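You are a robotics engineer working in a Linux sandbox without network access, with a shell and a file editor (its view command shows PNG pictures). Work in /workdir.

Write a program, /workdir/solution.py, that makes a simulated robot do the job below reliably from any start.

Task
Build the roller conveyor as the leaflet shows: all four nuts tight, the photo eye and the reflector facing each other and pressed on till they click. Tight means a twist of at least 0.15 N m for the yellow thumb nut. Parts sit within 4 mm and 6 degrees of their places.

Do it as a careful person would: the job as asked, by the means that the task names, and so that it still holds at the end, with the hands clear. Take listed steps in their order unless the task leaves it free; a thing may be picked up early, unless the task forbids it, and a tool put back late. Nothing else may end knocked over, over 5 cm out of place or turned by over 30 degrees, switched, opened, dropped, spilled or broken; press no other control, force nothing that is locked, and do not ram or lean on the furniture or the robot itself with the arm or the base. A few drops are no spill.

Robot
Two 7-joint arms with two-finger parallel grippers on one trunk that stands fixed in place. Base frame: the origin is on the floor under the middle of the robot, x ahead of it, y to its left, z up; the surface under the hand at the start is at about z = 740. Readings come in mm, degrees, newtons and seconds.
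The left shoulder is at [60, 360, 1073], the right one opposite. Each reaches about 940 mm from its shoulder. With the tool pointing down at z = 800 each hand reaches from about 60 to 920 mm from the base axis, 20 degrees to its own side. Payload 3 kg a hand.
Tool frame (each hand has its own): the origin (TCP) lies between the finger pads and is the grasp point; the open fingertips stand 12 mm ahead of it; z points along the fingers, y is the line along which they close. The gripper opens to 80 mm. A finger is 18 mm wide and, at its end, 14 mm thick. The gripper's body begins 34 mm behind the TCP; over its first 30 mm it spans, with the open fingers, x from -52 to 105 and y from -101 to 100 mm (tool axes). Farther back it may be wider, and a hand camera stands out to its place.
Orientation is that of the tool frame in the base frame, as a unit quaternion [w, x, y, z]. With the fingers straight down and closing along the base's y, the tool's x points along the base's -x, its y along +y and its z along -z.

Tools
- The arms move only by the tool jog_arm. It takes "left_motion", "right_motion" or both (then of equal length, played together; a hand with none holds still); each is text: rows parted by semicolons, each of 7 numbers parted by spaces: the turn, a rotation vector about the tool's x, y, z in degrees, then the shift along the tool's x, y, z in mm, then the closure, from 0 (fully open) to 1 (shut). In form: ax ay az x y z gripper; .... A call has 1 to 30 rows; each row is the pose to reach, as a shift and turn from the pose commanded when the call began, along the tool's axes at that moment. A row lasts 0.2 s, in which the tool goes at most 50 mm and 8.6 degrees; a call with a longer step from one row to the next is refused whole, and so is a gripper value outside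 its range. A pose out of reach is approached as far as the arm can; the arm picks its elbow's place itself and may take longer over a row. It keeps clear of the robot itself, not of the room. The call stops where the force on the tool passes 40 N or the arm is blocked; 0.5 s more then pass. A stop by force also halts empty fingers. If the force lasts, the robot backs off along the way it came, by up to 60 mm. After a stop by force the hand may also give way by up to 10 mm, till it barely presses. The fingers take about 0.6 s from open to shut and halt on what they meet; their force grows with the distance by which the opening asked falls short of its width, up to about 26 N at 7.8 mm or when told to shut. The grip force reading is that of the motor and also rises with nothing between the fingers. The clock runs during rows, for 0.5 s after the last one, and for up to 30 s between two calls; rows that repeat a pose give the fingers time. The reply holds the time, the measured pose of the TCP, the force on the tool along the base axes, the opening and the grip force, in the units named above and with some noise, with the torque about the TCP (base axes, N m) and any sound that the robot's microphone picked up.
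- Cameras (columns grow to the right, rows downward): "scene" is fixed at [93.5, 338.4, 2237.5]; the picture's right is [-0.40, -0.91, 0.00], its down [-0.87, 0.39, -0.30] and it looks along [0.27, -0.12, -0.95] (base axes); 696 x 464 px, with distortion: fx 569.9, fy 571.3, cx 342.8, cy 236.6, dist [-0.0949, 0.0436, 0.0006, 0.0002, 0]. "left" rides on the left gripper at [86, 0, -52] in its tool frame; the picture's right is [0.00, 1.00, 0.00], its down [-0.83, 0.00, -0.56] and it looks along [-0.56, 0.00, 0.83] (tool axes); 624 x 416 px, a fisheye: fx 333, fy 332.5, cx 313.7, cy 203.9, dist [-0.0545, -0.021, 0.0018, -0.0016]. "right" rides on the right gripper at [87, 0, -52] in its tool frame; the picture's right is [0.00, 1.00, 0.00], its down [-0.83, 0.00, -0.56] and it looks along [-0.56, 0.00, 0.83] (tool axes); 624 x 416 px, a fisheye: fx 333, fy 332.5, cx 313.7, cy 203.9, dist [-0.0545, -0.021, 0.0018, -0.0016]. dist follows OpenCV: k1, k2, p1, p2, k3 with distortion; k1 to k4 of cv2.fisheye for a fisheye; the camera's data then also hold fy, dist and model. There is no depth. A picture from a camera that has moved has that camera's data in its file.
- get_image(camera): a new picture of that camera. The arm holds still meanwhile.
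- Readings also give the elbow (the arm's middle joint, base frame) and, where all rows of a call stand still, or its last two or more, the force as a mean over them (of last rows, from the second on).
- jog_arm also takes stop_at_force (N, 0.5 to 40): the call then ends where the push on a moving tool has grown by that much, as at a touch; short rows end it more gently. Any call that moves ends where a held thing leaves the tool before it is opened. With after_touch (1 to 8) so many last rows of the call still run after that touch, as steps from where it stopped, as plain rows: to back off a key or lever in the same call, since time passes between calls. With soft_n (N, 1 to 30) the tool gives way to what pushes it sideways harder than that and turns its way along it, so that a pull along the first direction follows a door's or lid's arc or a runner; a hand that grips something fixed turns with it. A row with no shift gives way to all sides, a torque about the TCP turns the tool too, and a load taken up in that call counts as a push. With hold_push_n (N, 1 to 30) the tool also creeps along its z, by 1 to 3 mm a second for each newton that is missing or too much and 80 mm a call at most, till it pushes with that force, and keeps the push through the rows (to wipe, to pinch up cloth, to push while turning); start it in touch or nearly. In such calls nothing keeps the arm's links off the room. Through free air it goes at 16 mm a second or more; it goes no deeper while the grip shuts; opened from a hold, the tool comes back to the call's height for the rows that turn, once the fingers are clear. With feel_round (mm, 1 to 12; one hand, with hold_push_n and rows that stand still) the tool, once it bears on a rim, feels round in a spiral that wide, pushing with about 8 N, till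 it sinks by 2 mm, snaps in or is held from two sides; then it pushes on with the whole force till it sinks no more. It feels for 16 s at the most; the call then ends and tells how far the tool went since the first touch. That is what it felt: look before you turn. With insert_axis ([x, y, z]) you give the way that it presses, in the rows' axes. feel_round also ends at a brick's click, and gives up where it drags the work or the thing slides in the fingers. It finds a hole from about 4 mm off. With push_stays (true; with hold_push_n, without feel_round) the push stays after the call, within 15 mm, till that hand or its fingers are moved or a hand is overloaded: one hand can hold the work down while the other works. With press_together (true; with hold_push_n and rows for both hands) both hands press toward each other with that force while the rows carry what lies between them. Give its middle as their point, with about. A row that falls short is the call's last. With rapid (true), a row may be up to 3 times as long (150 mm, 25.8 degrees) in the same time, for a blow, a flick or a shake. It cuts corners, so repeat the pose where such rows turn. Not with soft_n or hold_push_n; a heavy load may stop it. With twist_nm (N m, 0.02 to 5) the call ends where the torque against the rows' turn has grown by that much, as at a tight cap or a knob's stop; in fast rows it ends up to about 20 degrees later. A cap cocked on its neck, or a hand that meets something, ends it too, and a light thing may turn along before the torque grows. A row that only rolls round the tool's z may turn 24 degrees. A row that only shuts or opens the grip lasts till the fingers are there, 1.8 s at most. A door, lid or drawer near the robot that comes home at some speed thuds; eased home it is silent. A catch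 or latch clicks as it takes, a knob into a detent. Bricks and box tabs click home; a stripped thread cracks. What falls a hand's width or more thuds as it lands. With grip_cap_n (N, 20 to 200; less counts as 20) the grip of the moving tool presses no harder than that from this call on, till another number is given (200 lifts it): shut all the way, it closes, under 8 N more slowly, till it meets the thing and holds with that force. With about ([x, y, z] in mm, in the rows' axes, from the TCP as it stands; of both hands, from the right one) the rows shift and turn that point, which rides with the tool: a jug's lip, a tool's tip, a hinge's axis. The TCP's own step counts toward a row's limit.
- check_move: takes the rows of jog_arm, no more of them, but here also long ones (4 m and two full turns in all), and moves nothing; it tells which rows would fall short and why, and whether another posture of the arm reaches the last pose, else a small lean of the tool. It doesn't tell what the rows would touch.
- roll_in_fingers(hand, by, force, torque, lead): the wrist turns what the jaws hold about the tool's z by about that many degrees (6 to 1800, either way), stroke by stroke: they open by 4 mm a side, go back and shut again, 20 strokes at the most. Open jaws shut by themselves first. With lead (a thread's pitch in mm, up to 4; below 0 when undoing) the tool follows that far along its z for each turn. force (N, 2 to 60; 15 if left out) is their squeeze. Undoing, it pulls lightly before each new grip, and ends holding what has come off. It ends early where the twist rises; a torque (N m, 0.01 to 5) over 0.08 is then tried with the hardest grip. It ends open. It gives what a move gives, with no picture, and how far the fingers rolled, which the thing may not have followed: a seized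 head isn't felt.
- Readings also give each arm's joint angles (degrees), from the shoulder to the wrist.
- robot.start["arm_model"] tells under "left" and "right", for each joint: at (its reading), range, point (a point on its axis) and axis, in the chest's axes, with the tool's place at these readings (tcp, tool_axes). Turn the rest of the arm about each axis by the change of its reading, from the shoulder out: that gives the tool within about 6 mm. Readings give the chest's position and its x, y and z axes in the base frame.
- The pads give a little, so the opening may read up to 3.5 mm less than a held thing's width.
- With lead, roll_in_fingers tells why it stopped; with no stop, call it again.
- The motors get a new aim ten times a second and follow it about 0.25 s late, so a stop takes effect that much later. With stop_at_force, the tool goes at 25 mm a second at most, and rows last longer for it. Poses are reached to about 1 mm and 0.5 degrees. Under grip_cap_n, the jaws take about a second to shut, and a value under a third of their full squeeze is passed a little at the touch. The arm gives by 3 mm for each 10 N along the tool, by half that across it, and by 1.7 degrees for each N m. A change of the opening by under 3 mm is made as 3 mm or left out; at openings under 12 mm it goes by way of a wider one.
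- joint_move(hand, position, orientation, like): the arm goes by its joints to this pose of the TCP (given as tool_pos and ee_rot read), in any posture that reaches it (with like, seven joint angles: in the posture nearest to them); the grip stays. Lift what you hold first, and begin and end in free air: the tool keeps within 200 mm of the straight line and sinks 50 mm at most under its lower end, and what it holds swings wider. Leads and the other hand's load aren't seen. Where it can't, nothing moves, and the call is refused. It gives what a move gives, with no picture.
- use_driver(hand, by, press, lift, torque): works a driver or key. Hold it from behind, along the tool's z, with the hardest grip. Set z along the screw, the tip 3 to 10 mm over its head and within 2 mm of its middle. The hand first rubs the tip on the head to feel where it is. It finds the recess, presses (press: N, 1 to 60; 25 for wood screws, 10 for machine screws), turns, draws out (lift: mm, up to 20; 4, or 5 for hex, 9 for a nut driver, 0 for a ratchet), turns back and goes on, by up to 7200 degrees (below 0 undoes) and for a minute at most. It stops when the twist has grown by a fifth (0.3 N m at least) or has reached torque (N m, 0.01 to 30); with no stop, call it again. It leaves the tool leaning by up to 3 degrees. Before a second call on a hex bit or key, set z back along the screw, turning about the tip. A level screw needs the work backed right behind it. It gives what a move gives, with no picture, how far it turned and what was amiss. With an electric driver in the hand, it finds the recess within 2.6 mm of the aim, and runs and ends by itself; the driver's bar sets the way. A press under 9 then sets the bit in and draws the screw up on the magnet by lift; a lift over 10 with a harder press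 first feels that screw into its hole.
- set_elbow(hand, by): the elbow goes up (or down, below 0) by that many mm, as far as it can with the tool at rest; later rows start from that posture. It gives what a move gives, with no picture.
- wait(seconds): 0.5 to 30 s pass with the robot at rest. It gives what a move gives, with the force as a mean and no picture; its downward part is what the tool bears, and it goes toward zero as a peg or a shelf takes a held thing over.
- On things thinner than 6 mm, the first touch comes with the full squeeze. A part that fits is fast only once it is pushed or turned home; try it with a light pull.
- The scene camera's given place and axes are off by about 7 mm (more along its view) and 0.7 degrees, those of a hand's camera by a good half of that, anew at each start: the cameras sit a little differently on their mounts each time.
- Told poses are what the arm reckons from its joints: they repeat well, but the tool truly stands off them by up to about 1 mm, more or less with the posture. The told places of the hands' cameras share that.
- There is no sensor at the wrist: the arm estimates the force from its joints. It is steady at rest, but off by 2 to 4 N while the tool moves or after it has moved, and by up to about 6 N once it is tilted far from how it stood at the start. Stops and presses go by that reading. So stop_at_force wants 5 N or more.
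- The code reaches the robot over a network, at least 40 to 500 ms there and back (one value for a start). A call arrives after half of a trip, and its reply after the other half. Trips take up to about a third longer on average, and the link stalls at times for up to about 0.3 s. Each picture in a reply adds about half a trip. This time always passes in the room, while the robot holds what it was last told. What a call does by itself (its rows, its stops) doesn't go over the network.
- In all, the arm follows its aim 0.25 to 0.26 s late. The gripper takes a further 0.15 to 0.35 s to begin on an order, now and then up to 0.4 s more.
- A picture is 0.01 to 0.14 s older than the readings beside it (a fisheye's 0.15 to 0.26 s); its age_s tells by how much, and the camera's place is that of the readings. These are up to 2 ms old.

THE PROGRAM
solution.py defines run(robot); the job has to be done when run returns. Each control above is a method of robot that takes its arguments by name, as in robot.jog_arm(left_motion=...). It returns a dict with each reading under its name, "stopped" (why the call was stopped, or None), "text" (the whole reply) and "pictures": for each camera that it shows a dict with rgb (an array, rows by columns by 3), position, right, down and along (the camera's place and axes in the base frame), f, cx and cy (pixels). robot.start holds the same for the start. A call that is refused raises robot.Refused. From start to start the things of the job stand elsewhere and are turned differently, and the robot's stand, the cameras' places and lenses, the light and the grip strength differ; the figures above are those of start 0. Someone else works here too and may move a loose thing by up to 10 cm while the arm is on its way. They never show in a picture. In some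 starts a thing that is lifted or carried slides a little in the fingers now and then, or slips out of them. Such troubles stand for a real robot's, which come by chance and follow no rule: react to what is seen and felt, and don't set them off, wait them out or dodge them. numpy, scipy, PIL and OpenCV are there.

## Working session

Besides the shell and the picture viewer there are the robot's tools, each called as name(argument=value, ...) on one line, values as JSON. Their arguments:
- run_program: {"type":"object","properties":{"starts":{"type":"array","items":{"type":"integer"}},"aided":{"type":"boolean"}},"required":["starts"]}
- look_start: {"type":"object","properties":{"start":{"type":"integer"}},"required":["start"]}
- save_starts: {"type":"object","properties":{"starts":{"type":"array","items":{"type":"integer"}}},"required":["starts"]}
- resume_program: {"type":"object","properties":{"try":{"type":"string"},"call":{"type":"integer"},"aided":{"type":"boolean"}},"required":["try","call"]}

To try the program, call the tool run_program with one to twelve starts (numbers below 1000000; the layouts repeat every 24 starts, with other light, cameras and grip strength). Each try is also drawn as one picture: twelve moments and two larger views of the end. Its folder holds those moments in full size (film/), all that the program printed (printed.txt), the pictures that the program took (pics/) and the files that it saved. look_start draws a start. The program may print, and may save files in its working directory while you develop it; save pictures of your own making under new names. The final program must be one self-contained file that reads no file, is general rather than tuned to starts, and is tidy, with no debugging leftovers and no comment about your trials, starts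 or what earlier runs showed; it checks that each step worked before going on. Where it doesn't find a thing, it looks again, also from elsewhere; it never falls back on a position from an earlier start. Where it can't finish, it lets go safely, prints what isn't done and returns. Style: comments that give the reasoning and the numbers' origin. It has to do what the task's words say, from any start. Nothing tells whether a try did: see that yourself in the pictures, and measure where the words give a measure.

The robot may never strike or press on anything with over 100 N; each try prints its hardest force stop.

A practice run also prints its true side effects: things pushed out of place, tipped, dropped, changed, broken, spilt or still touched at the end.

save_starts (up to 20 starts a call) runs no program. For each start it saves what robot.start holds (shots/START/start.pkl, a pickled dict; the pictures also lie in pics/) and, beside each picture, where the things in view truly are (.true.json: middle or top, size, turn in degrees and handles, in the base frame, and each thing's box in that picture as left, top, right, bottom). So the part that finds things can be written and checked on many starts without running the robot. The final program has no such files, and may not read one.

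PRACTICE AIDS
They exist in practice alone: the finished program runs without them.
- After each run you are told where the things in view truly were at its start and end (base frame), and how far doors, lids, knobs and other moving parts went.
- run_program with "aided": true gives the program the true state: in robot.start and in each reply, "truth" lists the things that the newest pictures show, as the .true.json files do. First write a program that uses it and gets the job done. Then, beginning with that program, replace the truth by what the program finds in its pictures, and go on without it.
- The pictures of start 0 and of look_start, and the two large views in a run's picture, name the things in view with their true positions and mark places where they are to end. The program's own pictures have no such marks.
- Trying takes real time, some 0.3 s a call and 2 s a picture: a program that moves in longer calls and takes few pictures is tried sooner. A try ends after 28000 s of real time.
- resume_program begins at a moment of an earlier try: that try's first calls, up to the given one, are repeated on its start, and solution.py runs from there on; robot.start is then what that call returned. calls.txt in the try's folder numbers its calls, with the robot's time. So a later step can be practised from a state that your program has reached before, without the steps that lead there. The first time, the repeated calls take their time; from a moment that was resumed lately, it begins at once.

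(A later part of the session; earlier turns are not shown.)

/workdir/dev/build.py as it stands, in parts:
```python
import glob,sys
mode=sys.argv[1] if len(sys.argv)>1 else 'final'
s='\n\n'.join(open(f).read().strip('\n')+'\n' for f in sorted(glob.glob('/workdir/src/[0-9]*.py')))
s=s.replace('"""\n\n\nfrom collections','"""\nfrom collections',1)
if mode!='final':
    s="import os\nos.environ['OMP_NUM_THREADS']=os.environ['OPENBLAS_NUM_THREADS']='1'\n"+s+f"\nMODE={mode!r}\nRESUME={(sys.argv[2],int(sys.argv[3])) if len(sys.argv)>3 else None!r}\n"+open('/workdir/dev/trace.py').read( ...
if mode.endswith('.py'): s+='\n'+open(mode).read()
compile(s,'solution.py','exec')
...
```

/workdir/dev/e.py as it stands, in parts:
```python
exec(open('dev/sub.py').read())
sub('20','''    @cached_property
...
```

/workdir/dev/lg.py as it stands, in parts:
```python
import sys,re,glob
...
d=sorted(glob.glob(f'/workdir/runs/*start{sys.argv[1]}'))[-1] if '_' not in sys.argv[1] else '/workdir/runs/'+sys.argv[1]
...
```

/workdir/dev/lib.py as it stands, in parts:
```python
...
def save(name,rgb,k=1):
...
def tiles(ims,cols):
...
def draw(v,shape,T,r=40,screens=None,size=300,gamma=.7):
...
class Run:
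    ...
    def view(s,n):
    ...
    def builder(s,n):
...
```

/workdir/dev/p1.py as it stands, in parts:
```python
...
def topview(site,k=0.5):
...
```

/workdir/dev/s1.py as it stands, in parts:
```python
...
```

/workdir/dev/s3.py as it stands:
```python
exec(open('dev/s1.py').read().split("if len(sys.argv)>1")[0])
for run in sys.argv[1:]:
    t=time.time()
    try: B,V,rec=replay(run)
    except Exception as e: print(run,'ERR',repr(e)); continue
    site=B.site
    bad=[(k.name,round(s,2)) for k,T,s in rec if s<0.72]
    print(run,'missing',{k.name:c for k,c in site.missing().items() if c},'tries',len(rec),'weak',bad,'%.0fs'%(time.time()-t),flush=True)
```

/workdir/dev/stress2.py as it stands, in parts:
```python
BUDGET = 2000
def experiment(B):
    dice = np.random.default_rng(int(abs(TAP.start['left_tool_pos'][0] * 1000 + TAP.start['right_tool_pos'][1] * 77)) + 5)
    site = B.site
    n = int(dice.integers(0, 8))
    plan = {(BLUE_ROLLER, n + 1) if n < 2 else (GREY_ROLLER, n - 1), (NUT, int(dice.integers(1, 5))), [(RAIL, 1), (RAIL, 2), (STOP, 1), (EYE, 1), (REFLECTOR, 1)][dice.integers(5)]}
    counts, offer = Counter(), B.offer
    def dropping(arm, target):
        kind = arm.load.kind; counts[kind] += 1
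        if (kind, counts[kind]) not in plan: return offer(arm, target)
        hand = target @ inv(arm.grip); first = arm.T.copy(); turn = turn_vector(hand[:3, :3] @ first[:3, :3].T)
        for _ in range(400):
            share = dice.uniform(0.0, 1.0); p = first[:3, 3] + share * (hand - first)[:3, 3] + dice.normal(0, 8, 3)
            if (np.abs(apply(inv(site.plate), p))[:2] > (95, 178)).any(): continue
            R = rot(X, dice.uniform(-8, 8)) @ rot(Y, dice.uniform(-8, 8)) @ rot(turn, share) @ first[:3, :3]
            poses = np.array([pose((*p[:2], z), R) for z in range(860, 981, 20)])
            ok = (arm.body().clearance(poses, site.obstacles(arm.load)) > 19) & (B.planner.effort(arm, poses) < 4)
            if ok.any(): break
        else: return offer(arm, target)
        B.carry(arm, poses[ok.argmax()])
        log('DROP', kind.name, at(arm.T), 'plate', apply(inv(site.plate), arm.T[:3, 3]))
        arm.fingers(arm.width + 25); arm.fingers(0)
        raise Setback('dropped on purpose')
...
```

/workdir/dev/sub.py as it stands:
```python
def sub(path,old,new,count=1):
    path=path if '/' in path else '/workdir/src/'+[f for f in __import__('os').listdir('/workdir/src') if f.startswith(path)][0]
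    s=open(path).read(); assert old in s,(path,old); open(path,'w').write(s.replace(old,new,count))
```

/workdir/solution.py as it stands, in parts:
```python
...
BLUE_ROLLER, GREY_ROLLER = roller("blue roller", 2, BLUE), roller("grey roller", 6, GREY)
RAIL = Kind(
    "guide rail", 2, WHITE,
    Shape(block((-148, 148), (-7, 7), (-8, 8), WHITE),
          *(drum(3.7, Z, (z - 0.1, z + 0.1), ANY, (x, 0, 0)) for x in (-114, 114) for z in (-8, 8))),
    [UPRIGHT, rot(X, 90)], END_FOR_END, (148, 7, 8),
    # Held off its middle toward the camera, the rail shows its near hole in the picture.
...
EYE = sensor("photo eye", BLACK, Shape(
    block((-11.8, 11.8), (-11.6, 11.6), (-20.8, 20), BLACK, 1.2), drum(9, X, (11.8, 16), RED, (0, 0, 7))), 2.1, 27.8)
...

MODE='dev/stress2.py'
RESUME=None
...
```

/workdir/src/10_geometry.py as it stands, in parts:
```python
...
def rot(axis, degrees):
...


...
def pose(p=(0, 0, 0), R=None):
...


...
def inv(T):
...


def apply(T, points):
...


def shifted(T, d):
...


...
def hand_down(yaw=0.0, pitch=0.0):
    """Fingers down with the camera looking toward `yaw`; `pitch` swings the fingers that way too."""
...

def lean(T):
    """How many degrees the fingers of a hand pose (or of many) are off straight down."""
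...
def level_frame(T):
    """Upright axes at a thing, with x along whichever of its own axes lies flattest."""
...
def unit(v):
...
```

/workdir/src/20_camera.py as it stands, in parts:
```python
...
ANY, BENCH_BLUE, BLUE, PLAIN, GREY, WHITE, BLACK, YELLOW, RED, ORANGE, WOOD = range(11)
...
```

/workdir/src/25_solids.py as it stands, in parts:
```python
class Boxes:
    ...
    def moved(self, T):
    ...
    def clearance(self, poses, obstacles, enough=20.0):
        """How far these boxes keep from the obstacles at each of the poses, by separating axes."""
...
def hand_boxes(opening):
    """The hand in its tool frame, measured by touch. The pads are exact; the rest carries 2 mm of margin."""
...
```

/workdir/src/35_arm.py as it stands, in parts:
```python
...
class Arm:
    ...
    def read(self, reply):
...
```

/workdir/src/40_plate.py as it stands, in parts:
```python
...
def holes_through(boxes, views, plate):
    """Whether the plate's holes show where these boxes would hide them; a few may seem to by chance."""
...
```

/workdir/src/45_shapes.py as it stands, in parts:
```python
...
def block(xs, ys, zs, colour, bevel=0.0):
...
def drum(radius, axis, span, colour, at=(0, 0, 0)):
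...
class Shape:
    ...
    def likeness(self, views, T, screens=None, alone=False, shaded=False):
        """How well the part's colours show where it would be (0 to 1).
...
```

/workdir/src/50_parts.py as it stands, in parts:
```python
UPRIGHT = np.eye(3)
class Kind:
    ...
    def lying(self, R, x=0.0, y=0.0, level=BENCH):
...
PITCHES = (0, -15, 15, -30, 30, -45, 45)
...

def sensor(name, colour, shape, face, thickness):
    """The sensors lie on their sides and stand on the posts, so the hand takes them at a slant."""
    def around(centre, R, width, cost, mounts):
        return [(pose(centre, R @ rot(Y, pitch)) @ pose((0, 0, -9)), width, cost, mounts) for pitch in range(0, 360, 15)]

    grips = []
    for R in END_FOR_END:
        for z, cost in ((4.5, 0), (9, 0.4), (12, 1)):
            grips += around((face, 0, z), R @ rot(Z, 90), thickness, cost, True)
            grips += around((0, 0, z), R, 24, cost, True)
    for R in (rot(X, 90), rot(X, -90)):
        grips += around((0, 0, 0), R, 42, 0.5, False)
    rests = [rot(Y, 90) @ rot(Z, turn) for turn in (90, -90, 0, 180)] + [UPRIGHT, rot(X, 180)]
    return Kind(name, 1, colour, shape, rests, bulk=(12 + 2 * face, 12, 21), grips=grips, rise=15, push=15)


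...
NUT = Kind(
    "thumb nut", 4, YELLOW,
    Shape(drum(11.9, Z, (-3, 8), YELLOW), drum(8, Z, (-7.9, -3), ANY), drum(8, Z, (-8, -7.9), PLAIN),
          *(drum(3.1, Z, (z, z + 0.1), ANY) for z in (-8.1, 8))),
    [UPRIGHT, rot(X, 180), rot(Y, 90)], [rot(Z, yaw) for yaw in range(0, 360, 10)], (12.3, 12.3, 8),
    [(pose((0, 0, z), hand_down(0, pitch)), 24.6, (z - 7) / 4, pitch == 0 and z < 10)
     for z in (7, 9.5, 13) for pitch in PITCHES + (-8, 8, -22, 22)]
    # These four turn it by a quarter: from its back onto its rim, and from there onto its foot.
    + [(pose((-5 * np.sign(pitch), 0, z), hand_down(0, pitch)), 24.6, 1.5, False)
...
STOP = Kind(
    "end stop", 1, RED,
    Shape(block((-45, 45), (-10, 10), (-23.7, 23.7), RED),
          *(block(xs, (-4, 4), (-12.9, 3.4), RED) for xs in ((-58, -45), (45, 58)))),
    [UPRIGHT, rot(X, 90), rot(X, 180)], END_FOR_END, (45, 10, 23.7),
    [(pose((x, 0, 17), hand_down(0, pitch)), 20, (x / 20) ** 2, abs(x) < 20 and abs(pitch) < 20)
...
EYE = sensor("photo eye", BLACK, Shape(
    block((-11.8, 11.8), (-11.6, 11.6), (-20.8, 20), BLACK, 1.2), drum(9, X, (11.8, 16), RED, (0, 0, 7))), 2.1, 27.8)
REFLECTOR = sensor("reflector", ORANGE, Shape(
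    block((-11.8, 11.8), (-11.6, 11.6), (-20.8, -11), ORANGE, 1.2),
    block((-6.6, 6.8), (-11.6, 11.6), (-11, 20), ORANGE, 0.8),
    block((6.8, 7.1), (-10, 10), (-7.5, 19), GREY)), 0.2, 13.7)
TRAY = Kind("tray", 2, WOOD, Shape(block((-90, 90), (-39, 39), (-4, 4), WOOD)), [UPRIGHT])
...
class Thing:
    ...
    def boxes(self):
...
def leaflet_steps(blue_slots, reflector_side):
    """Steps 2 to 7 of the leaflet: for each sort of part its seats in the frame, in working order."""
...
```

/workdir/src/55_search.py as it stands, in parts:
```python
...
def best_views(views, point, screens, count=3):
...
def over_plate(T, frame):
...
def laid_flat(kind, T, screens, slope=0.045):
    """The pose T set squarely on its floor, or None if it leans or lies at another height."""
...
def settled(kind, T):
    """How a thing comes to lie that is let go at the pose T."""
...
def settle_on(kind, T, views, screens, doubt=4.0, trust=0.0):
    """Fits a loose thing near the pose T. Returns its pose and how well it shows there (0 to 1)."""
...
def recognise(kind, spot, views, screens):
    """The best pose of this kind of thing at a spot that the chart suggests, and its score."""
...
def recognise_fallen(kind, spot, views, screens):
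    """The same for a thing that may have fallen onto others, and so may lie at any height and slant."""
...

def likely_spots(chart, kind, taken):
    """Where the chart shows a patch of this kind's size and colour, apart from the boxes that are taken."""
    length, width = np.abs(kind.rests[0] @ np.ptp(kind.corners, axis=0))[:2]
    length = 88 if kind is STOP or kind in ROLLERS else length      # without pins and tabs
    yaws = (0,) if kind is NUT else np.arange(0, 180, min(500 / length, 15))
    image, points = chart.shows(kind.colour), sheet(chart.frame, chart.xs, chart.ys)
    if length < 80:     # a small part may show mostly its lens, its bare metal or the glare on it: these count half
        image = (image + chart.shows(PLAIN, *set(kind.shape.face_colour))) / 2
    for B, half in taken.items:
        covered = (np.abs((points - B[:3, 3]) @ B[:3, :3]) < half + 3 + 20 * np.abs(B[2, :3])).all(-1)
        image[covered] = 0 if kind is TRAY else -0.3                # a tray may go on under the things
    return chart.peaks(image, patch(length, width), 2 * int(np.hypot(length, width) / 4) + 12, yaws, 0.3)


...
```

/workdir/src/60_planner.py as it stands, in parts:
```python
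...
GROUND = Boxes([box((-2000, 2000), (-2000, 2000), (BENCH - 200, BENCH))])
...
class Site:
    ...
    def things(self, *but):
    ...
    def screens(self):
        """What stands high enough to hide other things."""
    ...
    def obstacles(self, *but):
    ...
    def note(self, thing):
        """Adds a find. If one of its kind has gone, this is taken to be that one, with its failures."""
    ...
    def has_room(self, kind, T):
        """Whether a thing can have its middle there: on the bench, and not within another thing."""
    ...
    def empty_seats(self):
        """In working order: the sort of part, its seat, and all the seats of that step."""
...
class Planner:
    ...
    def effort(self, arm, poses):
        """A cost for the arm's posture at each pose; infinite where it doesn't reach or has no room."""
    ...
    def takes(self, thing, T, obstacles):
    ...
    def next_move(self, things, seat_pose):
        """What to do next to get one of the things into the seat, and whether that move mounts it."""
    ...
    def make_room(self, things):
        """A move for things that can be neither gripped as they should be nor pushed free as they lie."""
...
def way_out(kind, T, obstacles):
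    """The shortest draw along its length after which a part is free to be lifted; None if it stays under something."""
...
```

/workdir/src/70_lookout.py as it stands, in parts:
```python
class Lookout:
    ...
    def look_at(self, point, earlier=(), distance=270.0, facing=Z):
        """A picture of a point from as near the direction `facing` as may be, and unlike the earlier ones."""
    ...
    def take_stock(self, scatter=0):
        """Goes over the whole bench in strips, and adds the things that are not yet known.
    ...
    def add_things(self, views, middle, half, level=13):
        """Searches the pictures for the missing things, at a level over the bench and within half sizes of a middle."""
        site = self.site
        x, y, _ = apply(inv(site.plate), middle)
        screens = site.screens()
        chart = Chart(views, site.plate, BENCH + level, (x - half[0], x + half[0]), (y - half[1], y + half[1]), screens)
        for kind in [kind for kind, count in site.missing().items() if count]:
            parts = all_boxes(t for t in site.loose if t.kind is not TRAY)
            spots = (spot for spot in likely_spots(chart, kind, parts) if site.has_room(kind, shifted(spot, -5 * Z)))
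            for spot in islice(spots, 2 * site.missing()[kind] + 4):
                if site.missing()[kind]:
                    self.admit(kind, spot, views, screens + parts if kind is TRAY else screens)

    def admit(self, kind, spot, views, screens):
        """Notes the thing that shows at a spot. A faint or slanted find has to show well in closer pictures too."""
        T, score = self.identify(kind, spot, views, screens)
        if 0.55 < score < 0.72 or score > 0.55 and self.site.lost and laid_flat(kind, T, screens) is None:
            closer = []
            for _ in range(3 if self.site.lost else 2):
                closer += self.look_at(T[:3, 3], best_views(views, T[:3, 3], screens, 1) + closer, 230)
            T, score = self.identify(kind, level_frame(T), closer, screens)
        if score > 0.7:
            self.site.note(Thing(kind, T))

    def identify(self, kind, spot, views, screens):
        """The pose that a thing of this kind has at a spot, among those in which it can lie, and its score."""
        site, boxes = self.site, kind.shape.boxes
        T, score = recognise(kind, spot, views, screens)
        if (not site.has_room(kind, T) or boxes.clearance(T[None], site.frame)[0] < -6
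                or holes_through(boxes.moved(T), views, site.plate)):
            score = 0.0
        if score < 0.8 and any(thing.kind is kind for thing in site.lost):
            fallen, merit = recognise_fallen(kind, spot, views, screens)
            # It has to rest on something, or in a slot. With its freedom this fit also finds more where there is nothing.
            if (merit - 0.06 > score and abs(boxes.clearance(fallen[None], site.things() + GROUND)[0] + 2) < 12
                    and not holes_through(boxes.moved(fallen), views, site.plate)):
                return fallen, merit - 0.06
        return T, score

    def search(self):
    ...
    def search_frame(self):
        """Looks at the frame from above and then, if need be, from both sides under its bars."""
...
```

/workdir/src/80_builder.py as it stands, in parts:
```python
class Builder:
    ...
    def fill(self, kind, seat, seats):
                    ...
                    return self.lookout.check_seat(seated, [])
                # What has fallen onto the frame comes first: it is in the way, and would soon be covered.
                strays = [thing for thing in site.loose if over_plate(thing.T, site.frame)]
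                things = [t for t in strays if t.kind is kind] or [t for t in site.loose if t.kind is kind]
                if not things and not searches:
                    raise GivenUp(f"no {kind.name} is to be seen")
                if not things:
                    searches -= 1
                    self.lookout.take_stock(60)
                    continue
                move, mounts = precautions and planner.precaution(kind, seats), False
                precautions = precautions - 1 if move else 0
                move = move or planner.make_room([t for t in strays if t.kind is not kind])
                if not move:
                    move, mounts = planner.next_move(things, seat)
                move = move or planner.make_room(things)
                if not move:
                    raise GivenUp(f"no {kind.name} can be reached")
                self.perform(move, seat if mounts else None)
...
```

View /workdir/view/q.png

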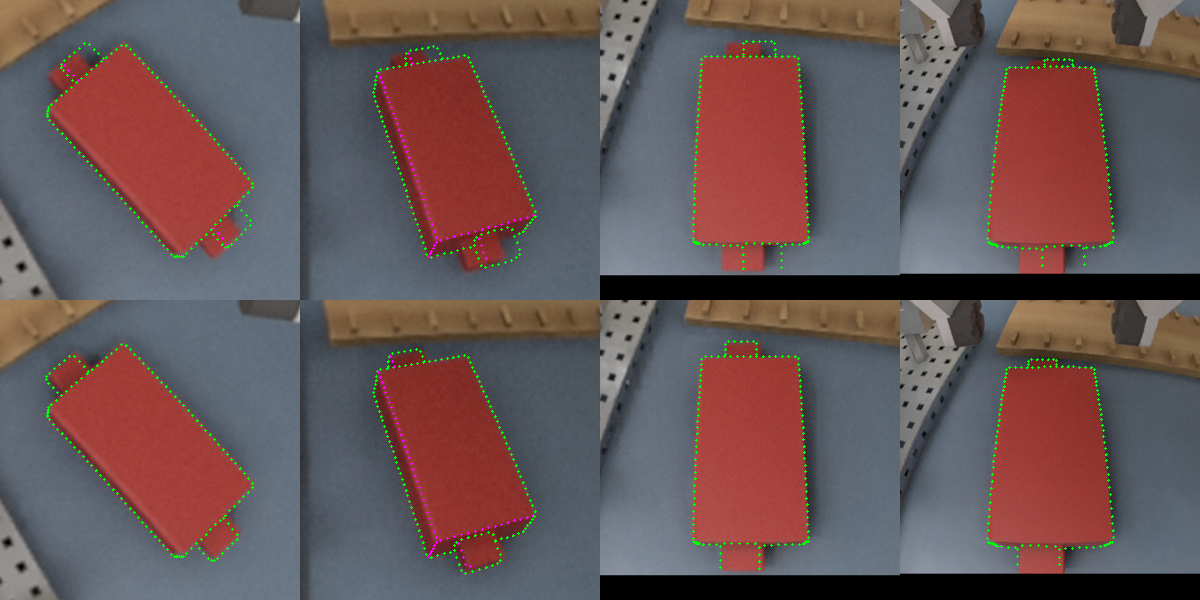

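```bash
cd /workdir; cat > /tmp/e1.py <<'E'
exec(open('dev/sub.py').read())
sub('55','''def likely_spots(''','''def right_way_round(kind, T, views, screens):
    """The end stop's body fits either way round when it lies on its side: only its tabs tell which is its foot."""
    turns = [T, T @ pose(R=rot(X, 180))] if kind is STOP and abs(T[2, 2]) < 0.7 else [T]
    return max(turns, key=lambda T: kind.shape.likeness(best_views(views, T[:3, 3], screens), T, screens, alone=True))


def likely_spots(''')
sub('70','''        """Notes the thing that shows at a spot. A faint or slanted find has to show well in closer pictures too."""
        T, score = self.identify(kind, spot, views, screens)
        if 0.55 < score < 0.72 or score > 0.55 and self.site.lost and laid_flat(kind, T, screens) is None:
            closer = []
            for _ in range(3 if self.site.lost else 2):
                closer += self.look_at(T[:3, 3], best_views(views, T[:3, 3], screens, 1) + closer, 230)
            T, score = self.identify(kind, level_frame(T), closer, screens)
        if score > 0.7:
            self.site.note(Thing(kind, T))
''','''        """Notes the thing that shows at a spot. A faint or odd find has to show well in closer pictures too."""
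        T, score = self.identify(kind, spot, views, screens)
        odd = self.site.lost and (laid_flat(kind, T, screens) is None or over_plate(T, screens))
        if score > 0.55 and (score < 0.72 or odd):
            earlier, views = best_views(views, T[:3, 3], screens, 1), []
            for _ in range(3 if self.site.lost else 2):
                views += self.look_at(T[:3, 3], earlier + views, 230)
            T, score = self.identify(kind, level_frame(T), views, screens)
        if score > 0.7:
            self.site.note(Thing(kind, right_way_round(kind, T, views, screens)))
''')
sub('70','''        if (not site.has_room(kind, T) or boxes.clearance(T[None], site.frame)[0] < -6
                or holes_through(boxes.moved(T), views, site.plate)):
            score = 0.0
        if score < 0.8 and any(thing.kind is kind for thing in site.lost):
            fallen, merit = recognise_fallen(kind, spot, views, screens)
            # It has to rest on something, or in a slot. With its freedom this fit also finds more where there is nothing.
            if (merit - 0.06 > score and abs(boxes.clearance(fallen[None], site.things() + GROUND)[0] + 2) < 12
                    and not holes_through(boxes.moved(fallen), views, site.plate)):
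                return fallen, merit - 0.06
        return T, score
''','''        if not possible(T) or boxes.clearance(T[None], site.frame)[0] < -6:
            score = 0.0
        if (score < 0.8 or over_plate(T, screens)) and any(thing.kind is kind for thing in site.lost):
            fallen, merit = recognise_fallen(kind, spot, views, screens)
            # It has to rest on something, or in a slot. With its freedom this fit also finds more where there is nothing.
            rests = abs(boxes.clearance(fallen[None], site.things() + GROUND)[0] + 2) < 12
            if merit - 0.06 > score and rests and possible(fallen):
                return fallen, merit - 0.06
        return T, score
''')
sub('70','''        site, boxes = self.site, kind.shape.boxes
        T, score = recognise''','''        site, boxes = self.site, kind.shape.boxes

        def possible(T):
            return site.has_room(kind, T) and not holes_through(boxes.moved(T), views, site.plate)

        T, score = recognise''')
sub('50','''    # These four turn it''','''    + [(pose((0, 0, z), hand_down(0, 180 + pitch)), 24.6, 1, False) for z in (-6, -9) for pitch in PITCHES[:5]]
    # These four turn it''')
E
python /tmp/e1.py; for r in 10 11 17 13 19; do echo == $r; python dev/lg.py 038_start$r | grep -A8 DROP | grep -v "load\|PICK\|insert\|seat" | head -30; done
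```

```text
== 10
397 DROP grey roller (701,126,880) plate [35.6 170.8 129. ]
RETRY: dropped on purpose
410 found grey roller (588,203,751) 117 up [-0. -0. 1.] 0.86
410 missing {}
453 DROP guide rail (665,-84,860) plate [-1. -39. 109.]
RETRY: dropped on purpose
465 missing {'guide rail': 1}
468 missing {'guide rail': 1}
471 missing {'guide rail': 1}
474 missing {'guide rail': 1}
477 missing {'guide rail': 1}
499 rejected guide rail (561,-74,781) 0.58
499 found guide rail (666,-54,760) 88 up [0. 1. 0.] 0.80
--
805 DROP thumb nut (611,105,880) plate [-54.8 149.4 128.9]
RETRY: dropped on purpose
818 missing {'thumb nut': 1}
821 missing {'thumb nut': 1}
824 missing {'thumb nut': 1}
836 rejected thumb nut (382,-67,748) 0.00
836 missing {'thumb nut': 1}
850 rejected thumb nut (353,-72,743) 0.50
850 missing {'thumb nut': 1}
== 11
136 DROP blue roller (627,-26,879) plate [-38.1 -80.4 128.1]
RETRY: dropped on purpose
148 found blue roller (691,39,764) 63 up [0. -0. 1.] 0.81
148 missing {}
148 PUSH left grey roller (555,-20,751) [1.4 -103. 0. ] lean 10 cost 3.2
155 refit guide rail (493,45,748) [1.8 0.7 -0.1] 0.1
155 refit grey roller (555,-20,751) [1.3 1. 0.1] 0.0
165 refit reflector (614,-160,752) [1.3 1. -0. ] 0.1
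165 refit grey roller (558,-119,751) [-1.6 -0.9 0.1] 0.3
--
442 DROP guide rail (696,94,880) plate [31.5 39. 128.3]
RETRY: dropped on purpose
464 rejected guide rail (708,102,787) 0.45
464 found guide rail (704,107,760) 91 up [0. 1. 0.] 0.78
464 missing {}
476 put down at (500,10,752)
490 PUSH left guide rail (591,249,748) [-0.6 15. 0. ] lean 22 cost 3.0
--
575 DROP thumb nut (613,146,880) plate [-51.5 91.6 129. ]
RETRY: dropped on purpose
587 missing {'thumb nut': 1}
591 missing {'thumb nut': 1}
594 missing {'thumb nut': 1}
597 missing {'thumb nut': 1}
611 rejected thumb nut (387,310,748) 0.00
611 missing {'thumb nut': 1}
624 missing {'thumb nut': 1}
== 17
385 DROP grey roller (572,-36,861) plate [-42.9 -41.1 109.4]
RETRY: dropped on purpose
408 rejected grey roller (816,-109,746) 0.58
418 rejected grey roller (809,130,747) 0.63
418 missing {'grey roller': 1}
431 rejected grey roller (626,-35,764) 0.00
431 missing {'grey roller': 1}
445 rejected grey roller (626,66,768) 0.00
445 missing {'grey roller': 1}
--
513 DROP guide rail (573,53,880) plate [-41.9 47.3 128.9]
RETRY: dropped on purpose
527 missing {'guide rail': 1}
530 missing {'guide rail': 1}
533 missing {'guide rail': 1}
536 missing {'guide rail': 1}
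548 rejected guide rail (809,144,745) 0.50
548 missing {'guide rail': 1}
572 rejected guide rail (591,14,818) 0.64
--
761 DROP thumb nut (617,-28,860) plate [1.9 -33. 109.2]
RETRY: dropped on purpose
785 rejected thumb nut (593,-13,771) 0.59
785 found thumb nut (584,-30,761) -0 up [0. 0. 1.] 0.77
785 missing {}
797 put down at (435,51,752)
811 GIVEN UP no thumb nut can be reached
== 13
138 DROP blue roller (605,170,880) plate [-60. 164.9 128.6]
140 ! jog_arm heard: thud
RETRY: dropped on purpose
141 ! joint_move heard: thud
144 gone grey roller (438,320,751)
150 missing {'blue roller': 1, 'grey roller': 1}
153 missing {'blue roller': 1, 'grey roller': 1}
156 missing {'blue roller': 1, 'grey roller': 1}
159 missing {'blue roller': 1, 'grey roller': 1}
--
655 DROP thumb nut (675,131,880) plate [10.3 125.7 128.6]
656 ! jog_arm heard: thud
RETRY: dropped on purpose
669 found thumb nut (721,201,748) 0 up [0. 0. -1.] 0.89
669 missing {}
673 refit thumb nut (619,411,748) [-1.6 0.2 -0. ] 0.0
--
897 DROP photo eye (596,-78,880) plate [-69.2 -82.7 128.8]
899 ! jog_arm heard: thud, thud
RETRY: dropped on purpose
919 rejected photo eye (707,-158,765) 0.00
932 rejected photo eye (716,-129,773) 0.00
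932 missing {'photo eye': 1}
944 rejected photo eye (711,-135,769) 0.00
944 missing {'photo eye': 1}
958 rejected photo eye (681,81,766) 0.66
== 19
280 DROP grey roller (654,-211,859) plate [-11.4 -166.4 108. ]
RETRY: dropped on purpose
292 found grey roller (656,-261,751) 167 up [-0. 0. 1.] 0.85
292 missing {}
296 refit guide rail (531,-20,748) [-1.7 0.3 0.4] 0.1
296 refit thumb nut (510,316,748) [-0.4 -2.1 -0. ] 0.0
299 gone grey roller (470,208,751)
RETRY: the grey roller does not lie as it did
--
739 DROP thumb nut (602,-64,880) plate [-63.4 -18.8 128.9]
RETRY: dropped on purpose
751 missing {'thumb nut': 1}
756 missing {'thumb nut': 1}
760 missing {'thumb nut': 1}
763 missing {'thumb nut': 1}
767 missing {'thumb nut': 1}
779 missing {'thumb nut': 1}
779 missing {'thumb nut': 1}
--
1228 DROP photo eye (585,-158,900) plate [-80.5 -113.6 148.9]
1229 ! jog_arm heard: thud
1230 ! jog_arm heard: thud, thud
RETRY: dropped on purpose
1252 rejected photo eye (693,-164,772) 0.64
1252 missing {'photo eye': 1}
1267 rejected photo eye (693,-165,772) 0.56
1267 missing {'photo eye': 1}
1270 found photo eye (687,-165,769) 99 up [-1. 0. 0.] 0.73
```

```bash
cd /workdir; cat > /tmp/e2.py <<'E'
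exec(open('dev/sub.py').read())
sub('70','''        """Searches the pictures for the missing things, at a level over the bench and within half sizes of a middle."""
        site = self.site
''','''        """Searches the pictures for the missing things, at a level over the bench and within half sizes of a middle.

        The plate is left to the higher levels: a thing on the rollers could pass for one that lies under them."""
        site = self.site
''')
sub('70','''            spots = (spot for spot in likely_spots(chart, kind, parts) if site.has_room(kind, shifted(spot, -5 * Z)))
''','''            spots = (spot for spot in likely_spots(chart, kind, parts)
                     if site.has_room(kind, shifted(spot, -5 * Z)) and (level > 13 or not over_plate(spot, screens)))
''')
sub('80','''                    self.lookout.take_stock(60)
                    continue''','''                    self.lookout.take_stock(60)
                    self.lookout.search_frame()
                    continue''')
E
python /tmp/e2.py; python dev/lg.py 038_start10 | grep -n reflector; python dev/lg.py 038_start19 | grep -n -B3 -A3 "something lies"
```

```text
151:1025 PICK right reflector (415,-169,752) -> (486,60,761) lean 30 cost 4.6
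155:1052 PICK right reflector (486,60,761) -> (751,-85,837) lean 0 cost 0.0
158:1084 rejected reflector (540,-77,751) 0.50
159:1084 missing {'reflector': 1}
160:1096 rejected reflector (527,-70,749) 0.60
161:1096 missing {'reflector': 1}
162:1099 missing {'reflector': 1}
163:1102 missing {'reflector': 1}
164:1105 missing {'reflector': 1}
165:1117 missing {'reflector': 1}
166:1117 missing {'reflector': 1}
167:1117 missing {'reflector': 1}
168:1117 missing {'reflector': 1}
169:1137 missing {'reflector': 1}
170:1137 missing {'reflector': 1}
171:1137 missing {'reflector': 1}
172:1137 missing {'reflector': 1}
173:1204 found reflector (526,-69,752) 148 up [1. 0. 0.] 0.72 checked
175:1204 PICK left reflector (526,-69,752) -> (751,-85,837) lean 30 cost 6.9
176:1211 refit reflector (526,-69,752) [-0.9 0.2 0.2] 2.8
180:1240 seat reflector [-0. 0.1 0.6] [-0.5 -0.1 0.2] 0.95
155-1116 refit reflector (453,-68,752) [0.8 1.7 -0. ] 0.4
156-1122 put down at (486,31,761)
157-1131 load [2.1 0.1 4.2] [0. 2.4 0. ]
158:RETRY: something lies where the reflector was to go
159-1134 put down at (501,166,761)
160-1143 load [-0.3 0.1 -0.1] [0. -0. 0.]
161:RETRY: something lies where the reflector was to go
162-1146 put down at (501,166,761)
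163-1153 load [-0.1 0. 0.1] [0. -0. 0.]
164:RETRY: something lies where the reflector was to go
165-1156 put down at (486,31,761)
166-1165 load [-1.3 0.1 2.1] [0. 2.3 0. ]
167-1172 gone reflector (486,31,761)
```

```bash
cd /workdir; python dev/lg.py 038_start10 1025 1100; python dev/lg.py 038_start19 1100 1230;  cat > /tmp/t2.py <<'E'
exec(open('dev/lib.py').read())
R=Run('038_start10'); B=R.builder(1084); site=B.site
ks=[k for k in R.meta if 1066<k<=1096]; print(ks)
T=REFLECTOR.lying(rot(Z,148)@rot(Y,-90),526,-69)
S=[x for x in R.snaps if x['n']>=1204][-1]
T=[d for x in R.snaps if x['n']>=1204 for d in x['loose'] if d['kind']=='reflector'][0]['T']
V=[R.view(k) for k in ks]
T2,sc=settle_on(REFLECTOR,T,V[-3:],site.screens()); print(sc,REFLECTOR.shape.likeness(V[-3:],T2,site.screens()))
row=[draw(v,None,T2,35) for v in V[-8:]]+[draw(v,REFLECTOR.shape,T2,35) for v in V[-4:]]
R=Run('038_start19')
for k in (1131,1143,1153,1165):
    v=R.view(k); row.append(draw(v,REFLECTOR.shape,v.tool@v.grip,35))
save('q.png',tiles(row,4))
E
OMP_NUM_THREADS=1 python /tmp/t2.py
```

```text
1025 seat end stop [-0.2 -0. -1.2] [0.3 0.1 -0.3] 0.95
1025 PICK right reflector (415,-169,752) -> (486,60,761) lean 30 cost 4.6
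1030 refit photo eye (471,-44,752) [0.2 -2. -0.1] 0.0
1036 put down at (486,60,761)
1045 load [-0.1 0.1 -0. ] [0. 0.2 0. ]
1052 PICK right reflector (486,60,761) -> (751,-85,837) lean 0 cost 0.0
1057 refit photo eye (472,-46,752) [-0.1 1.5 0.1] 0.1
RETRY: the held thing left the tool
1084 rejected reflector (540,-77,751) 0.50
1084 missing {'reflector': 1}
1096 rejected reflector (527,-70,749) 0.60
1096 missing {'reflector': 1}
1099 missing {'reflector': 1}
1100 ! joint_move stopped (right hand): the held thing left the toolheard: thud
RETRY: stopped (right hand): the held thing left the tool
1110 found reflector (453,-68,752) 86 up [-1. 0. 0.] 0.83
1110 missing {}
1110 PICK left reflector (453,-68,752) -> (486,31,761) lean 30 cost 7.2
1116 refit reflector (453,-68,752) [0.8 1.7 -0. ] 0.4
1122 put down at (486,31,761)
1131 load [2.1 0.1 4.2] [0. 2.4 0. ]
RETRY: something lies where the reflector was to go
1134 put down at (501,166,761)
1143 load [-0.3 0.1 -0.1] [0. -0. 0.]
RETRY: something lies where the reflector was to go
1146 put down at (501,166,761)
1153 load [-0.1 0. 0.1] [0. -0. 0.]
RETRY: something lies where the reflector was to go
1156 put down at (486,31,761)
1165 load [-1.3 0.1 2.1] [0. 2.3 0. ]
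1172 gone reflector (486,31,761)
1183 found reflector (480,21,761) -122 up [0. 0. 1.] 0.93
1183 missing {}
1183 PICK right reflector (480,21,761) -> (751,-85,837) lean 0 cost 4.0
1200 load [-0.7 0.9 -0.2] [0. -1.8 0.1]
1207 ! jog_arm heard: snap
1207 insert True [-0.7 0. 0.1] F [-13.5 -6.5 21.5]
1212 seat reflector [-1. -0.5 0.2] [-0.5 0. 0.8] 0.91
1212 PICK right photo eye (600,-357,752) -> (581,-85,837) lean 45 cost 4.6
1228 DROP photo eye (585,-158,900) plate [-80.5 -113.6 148.9]
1229 ! jog_arm heard: thud
1230 ! jog_arm heard: thud, thud
RETRY: dropped on purpose
[1069, 1072, 1075, 1078, 1081, 1084, 1087, 1090, 1093, 1096]
0.6459206196135951 0.9487742828184985
```

View /workdir/view/q.png

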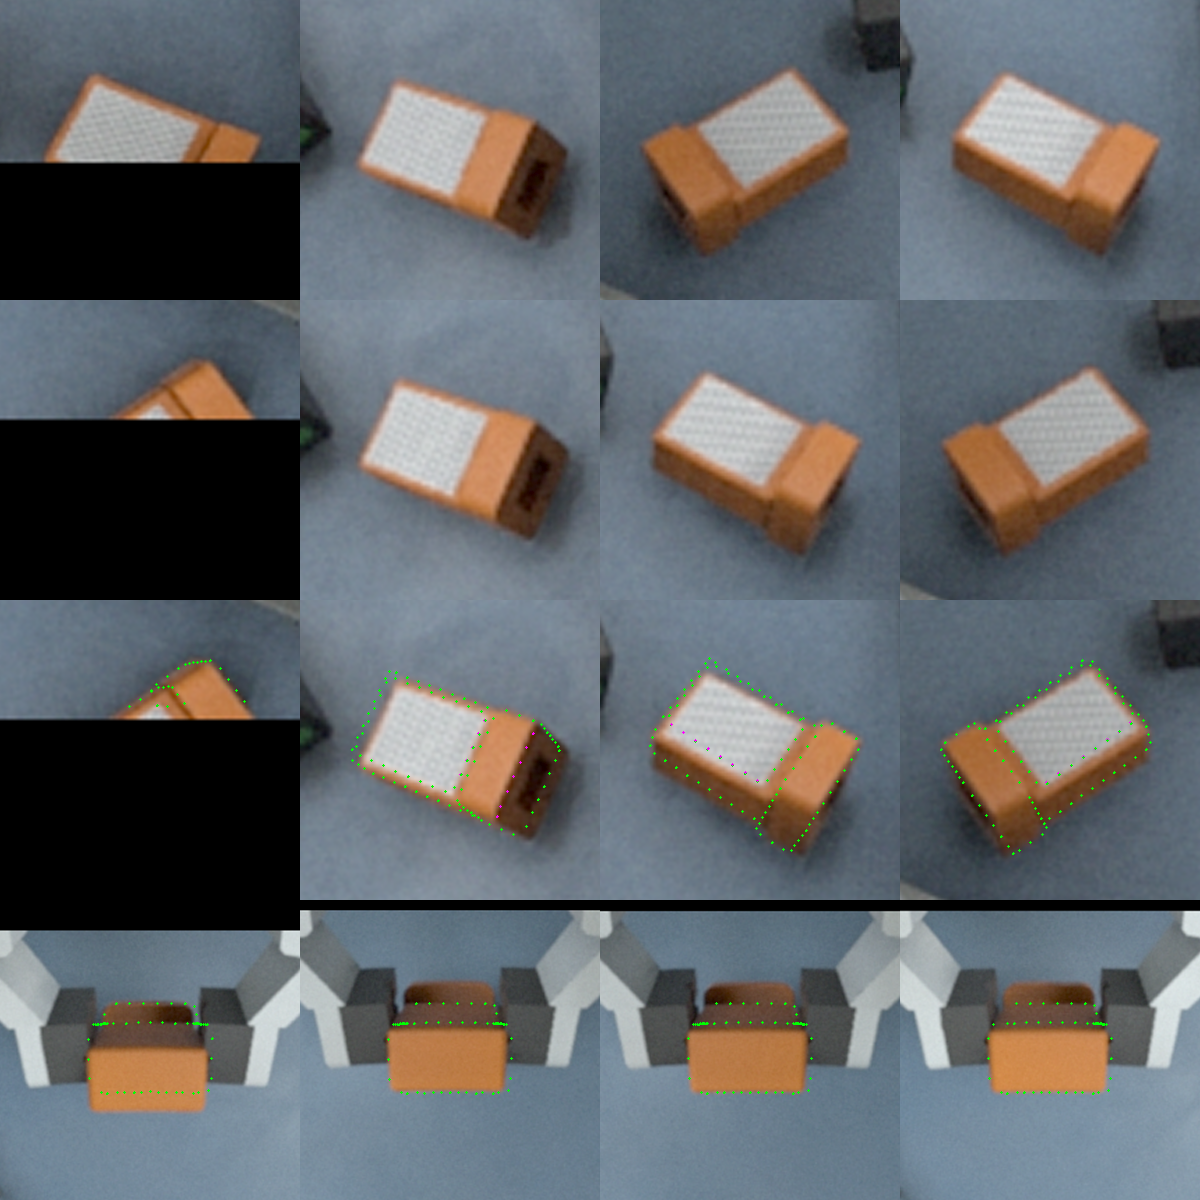

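```bash
cd /workdir; cat > /tmp/e3.py <<'E'
exec(open('dev/sub.py').read())
sub('50','''def sensor(name, colour, shape, face, thickness):
    """The sensors lie on their sides and stand on the posts, so the hand takes them at a slant."""''','''def sensor(name, colour, shape, face, thickness, on_face, on_back):
    """The sensors lie on their sides and stand on the posts, so the hand takes them at a slant.

    One that has fallen may lie on its face or back, with its head sunk by the degrees that its form gives."""''')
sub('50','''    rests = [rot(Y, 90) @ rot(Z, turn) for turn in (90, -90, 0, 180)] + [UPRIGHT, rot(X, 180)]
''','''    lying = [(90, 0), (-90, 0), (180, on_back)] + [(0, sunk) for sunk in on_face]
    rests = [rot(Y, 90 + sunk) @ rot(Z, turn) for turn, sunk in lying] + [UPRIGHT, rot(X, 180)]
''')
sub('50','''    block((-11.8, 11.8), (-11.6, 11.6), (-20.8, 20), BLACK, 1.2), drum(9, X, (11.8, 16), RED, (0, 0, 7))), 2.1, 27.8)''','''    block((-11.8, 11.8), (-11.6, 11.6), (-20.8, 20), BLACK, 1.2),
    drum(9, X, (11.8, 16), RED, (0, 0, 7))), 2.1, 27.8, (0, -12.6), 0)''')
sub('50','''GREY)), 0.2, 13.7)''','''GREY)), 0.2, 13.7, (9.2,), 9.5)''')
E
python /tmp/e3.py; cat > /tmp/t2.py <<'E'
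exec(open('dev/lib.py').read())
R=Run('038_start10'); B=R.builder(1084); site=B.site
for ks in ((1069,1072),(1075,1078,1081),(1078,1081,1084),(1090,1093,1096)):
    V=[R.view(k) for k in ks]
    T,sc=recognise(REFLECTOR,pose((527,-69,753)),V,site.screens()); print(ks,T[:3,3],T[2,:3],sc)
row=[draw(v,REFLECTOR.shape,T,35) for v in V]
R=Run('038_start19'); B=R.builder(1110); site=B.site
V=[R.view(k) for k in R.meta if 1101<k<=1110]
T,sc=recognise(REFLECTOR,pose((453,-68,753)),V,site.screens()); print(T[:3,3],T[2,:3],sc)
row+=[draw(v,REFLECTOR.shape,T,35) for v in V]
R=Run('038_start18'); B=R.builder(745); site=B.site
V=[R.view(k) for k in R.meta if 737<k<=749]
T=pose((719,-295,750),rot(Z,-168)@rot(X,90))
T,sc=recognise(STOP,pose((719,-295,753),rot(Z,12)),V,site.screens()); print(T[:3,3],T[:3,2],sc)
for F in (T,T@pose(R=rot(X,180))): print(F[:3,2],STOP.shape.likeness(V,F,site.screens(),alone=True),right_way_round(STOP,F,V,site.screens())[:3,2])
save('q.png',tiles(row,3))
E
OMP_NUM_THREADS=1 python /tmp/t2.py
```

```text
(1069, 1072) [526.89 -69.68 749.83] [ 0.99  0.   -0.17] 0.8862333644667199
(1075, 1078, 1081) [527.2  -69.88 749.63] [ 0.99  0.   -0.17] 0.9057567995155976
(1078, 1081, 1084) [527.2  -70.06 749.51] [ 0.99  0.   -0.17] 0.8895142372152568
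(1090, 1093, 1096) [527.24 -70.06 749.53] [ 0.99  0.   -0.17] 0.8935032960352325
[452.73 -68.95 749.88] [-0.99 -0.   -0.16] 0.8907269435413668
[ 718.99 -295.11  749.8 ] [ 0.2  -0.98  0.  ] 0.8820852037241168
[ 0.2  -0.98  0.  ] 0.9436368625861254 [ 0.2  -0.98  0.  ]
[-0.2   0.98 -0.  ] 0.9144496372004185 [ 0.2  -0.98  0.  ]
```

```bash
cd /workdir; (OMP_NUM_THREADS=1 timeout 500 python dev/p1.py a 2>&1 | tail -14 | cut -c1-200) & (OMP_NUM_THREADS=1 timeout 500 python dev/s3.py 038_start12 038_start14 038_start16 2>&1 | tail -12 | cut -c1-200); wait; cat > /tmp/t1.py <<'E'
exec(open('dev/p1.py').read().split('#MAIN')[0])
R=Run('038_start13'); B=R.builder(797); site=B.site; site.steps=leaflet_steps([5,7],1); P=B.planner
t=[t for t in site.loose if t.kind is NUT][0]; print(apply(inv(site.plate),t.T[:3,3]),t.T[2,:3],t.misses)
seat=[s for k,s,ss in site.empty_seats() if k is NUT][0]
tk=P.takes(t,t.T,site.obstacles(t))
for a in B.arms: print(a.side,[(i,round(float(c),1),round(float(lean(tk[a][1][i])))) for i,c in enumerate(tk[a][0]) if np.isfinite(c)])
for i in range(4):
    m,mounts=P.next_move([t],seat); m=m or P.make_room([t])
    if not m: print('none'); break
    t.T=settled(NUT,m.target) if isinstance(m,Carry) else shifted(t.T,m.stroke-3*unit(m.stroke))
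    print(type(m).__name__,mounts,t.T[:3,3],t.T[2,:3])
    if mounts: break
E
OMP_NUM_THREADS=1 python /tmp/t1.py
```

```text
038_start12 missing {'grey roller': 2} tries 19 weak [('grey roller', np.float64(0.64)), ('grey roller', np.float64(0.66))] 12s
038_start14 missing {'grey roller': 1} tries 19 weak [('grey roller', np.float64(0.7))] 12s
038_start16 missing {'photo eye': 1} tries 19 weak [('photo eye', np.float64(0.66))] 12s
0 24s 2 [] 
2 20s 3 [] 
4 23s 5 [] 
6 26s 5 [] 
8 29s 5 [] 
10 30s 5 [] 
12 61s 7 [] 
14 20s 2 [] 
16 28s 4 [] 
18 15s 1 [] 
20 12s 2 [] 
22 21s 5 [] 
[ 56.5  195.51  -3.33] [ 0.  0. -1.] 1
left []
right []
none
```

```bash
cd /workdir; cat >> /tmp/t1.py <<'E'
O=site.obstacles(t); print('way',way_out(NUT,t.T,O))
for k,g in enumerate(NUT.grips):
    H=t.T@NUT.twins@g
    if lean(H).min()>62: continue
    hand=hand_boxes(NUT.widths[k]+6)
    c=hand.clearance(H,O,8.0); own=hand.clearance(H,NUT.shape.boxes.moved(t.T)+GROUND,2.0)
    print(k,lean(H)[0].round(),c.max().round(1),own.max().round(1),own[c.argmax()].round(1),[P.effort(a,H[c.argmax()][None]) for a in B.arms])
save('q.png',topview(site,0.9))
E
OMP_NUM_THREADS=1 python /tmp/t1.py
```

```text
[ 56.5  195.51  -3.33] [ 0.  0. -1.] 1
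left []
right []
none
way [0. 0. 0.]
33 0.0 -5.8 2.0 0.8 [array([3.42]), array([inf])]
34 15.0 -4.8 0.1 0.1 [array([0.76]), array([inf])]
35 15.0 -7.4 0.1 0.1 [array([0.17]), array([inf])]
36 30.0 -1.2 -0.9 -0.9 [array([0.86]), array([inf])]
37 30.0 -2.8 -0.9 -0.9 [array([0.77]), array([inf])]
38 0.0 -5.8 2.0 0.8 [array([3.43]), array([inf])]
39 15.0 -4.8 2.0 1.2 [array([0.77]), array([inf])]
40 15.0 -6.1 2.0 0.8 [array([0.17]), array([inf])]
41 30.0 -1.2 2.0 2.0 [array([0.85]), array([inf])]
42 30.0 -2.6 2.0 2.0 [array([0.76]), array([inf])]
45 45.0 0.8 2.0 1.2 [array([1.84]), array([inf])]
46 45.0 -9.3 -19.1 -19.1 [array([0.83]), array([inf])]
```

View /workdir/view/q.png

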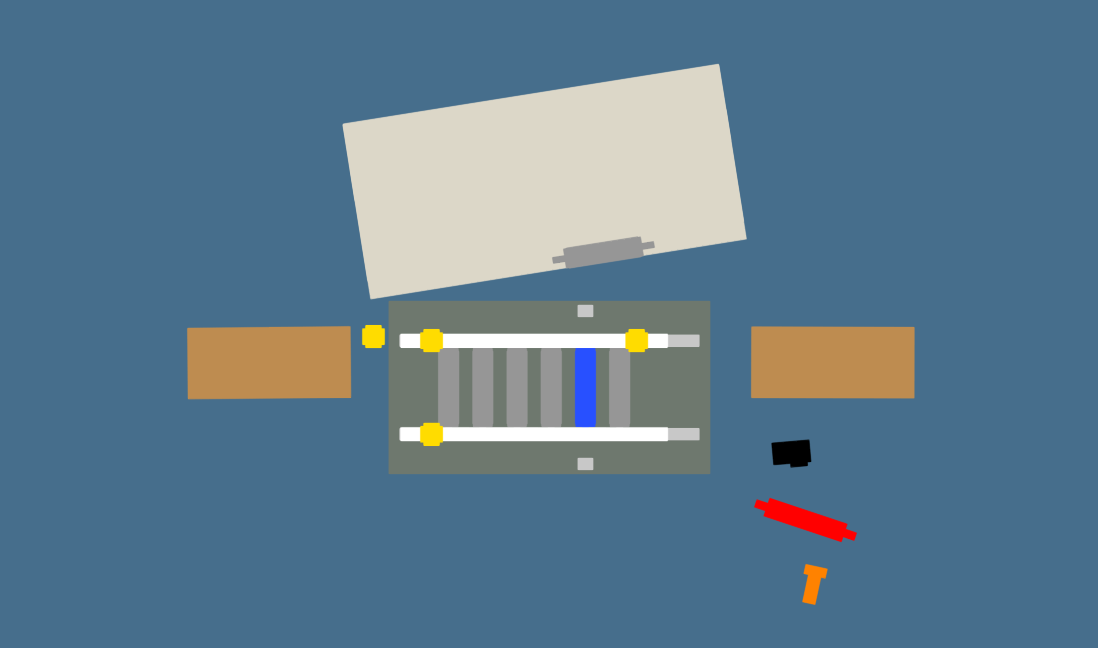

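```bash
cd /workdir; cat > /tmp/e4.py <<'E'
exec(open('dev/sub.py').read())
sub('50','''    + [(pose((0, 0, z), hand_down(0, 180 + pitch)), 24.6, 1, False) for z in (-6, -9) for pitch in PITCHES[:5]]
''','''    + [(pose((0, 0, -8.5), hand_down(0, 180 + pitch)), 24.6, 1, False) for pitch in PITCHES[:5]]        # on its back
''')
s=open('dev/stress2.py').read()
s=s.replace("BUDGET = 2000","BUDGET = 1500").replace("+ 5)","+ 11)")
a=s.index("    n = int("); b=s.index("    counts, offer")
s=s[:a]+"""    pool = [(GREY_ROLLER, int(dice.integers(1, 7))), (NUT, int(dice.integers(1, 5))), (RAIL, int(dice.integers(1, 3))), (STOP, 1), (EYE, 1), (REFLECTOR, 1)]
    plan = {pool[i]: dice.random() < 0.5 for i in dice.choice(6, 3, replace=False)}
"""+s[b:]
s=s.replace("if (np.abs(apply(inv(site.plate), p))[:2] > (95, 178)).any(): continue","if (np.abs(apply(inv(site.plate), p))[:2] > (95, 178)).any() == plan[kind, counts[kind]] and _ < 300: continue")
open('dev/stress3.py','w').write(s)
E
python /tmp/e4.py; cat dev/stress3.py | head -12; python dev/build.py dev/stress3.py; python -c "import ast;ast.parse(open('solution.py').read())"
```

```text
BUDGET = 1500
def experiment(B):
    dice = np.random.default_rng(int(abs(TAP.start['left_tool_pos'][0] * 1000 + TAP.start['right_tool_pos'][1] * 77)) + 11)
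    site = B.site
    pool = [(GREY_ROLLER, int(dice.integers(1, 7))), (NUT, int(dice.integers(1, 5))), (RAIL, int(dice.integers(1, 3))), (STOP, 1), (EYE, 1), (REFLECTOR, 1)]
    plan = {pool[i]: dice.random() < 0.5 for i in dice.choice(6, 3, replace=False)}
    counts, offer = Counter(), B.offer
    def dropping(arm, target):
        kind = arm.load.kind; counts[kind] += 1
        if (kind, counts[kind]) not in plan: return offer(arm, target)
        hand = target @ inv(arm.grip); first = arm.T.copy(); turn = turn_vector(hand[:3, :3] @ first[:3, :3].T)
        for _ in range(400):
2470 lines
```

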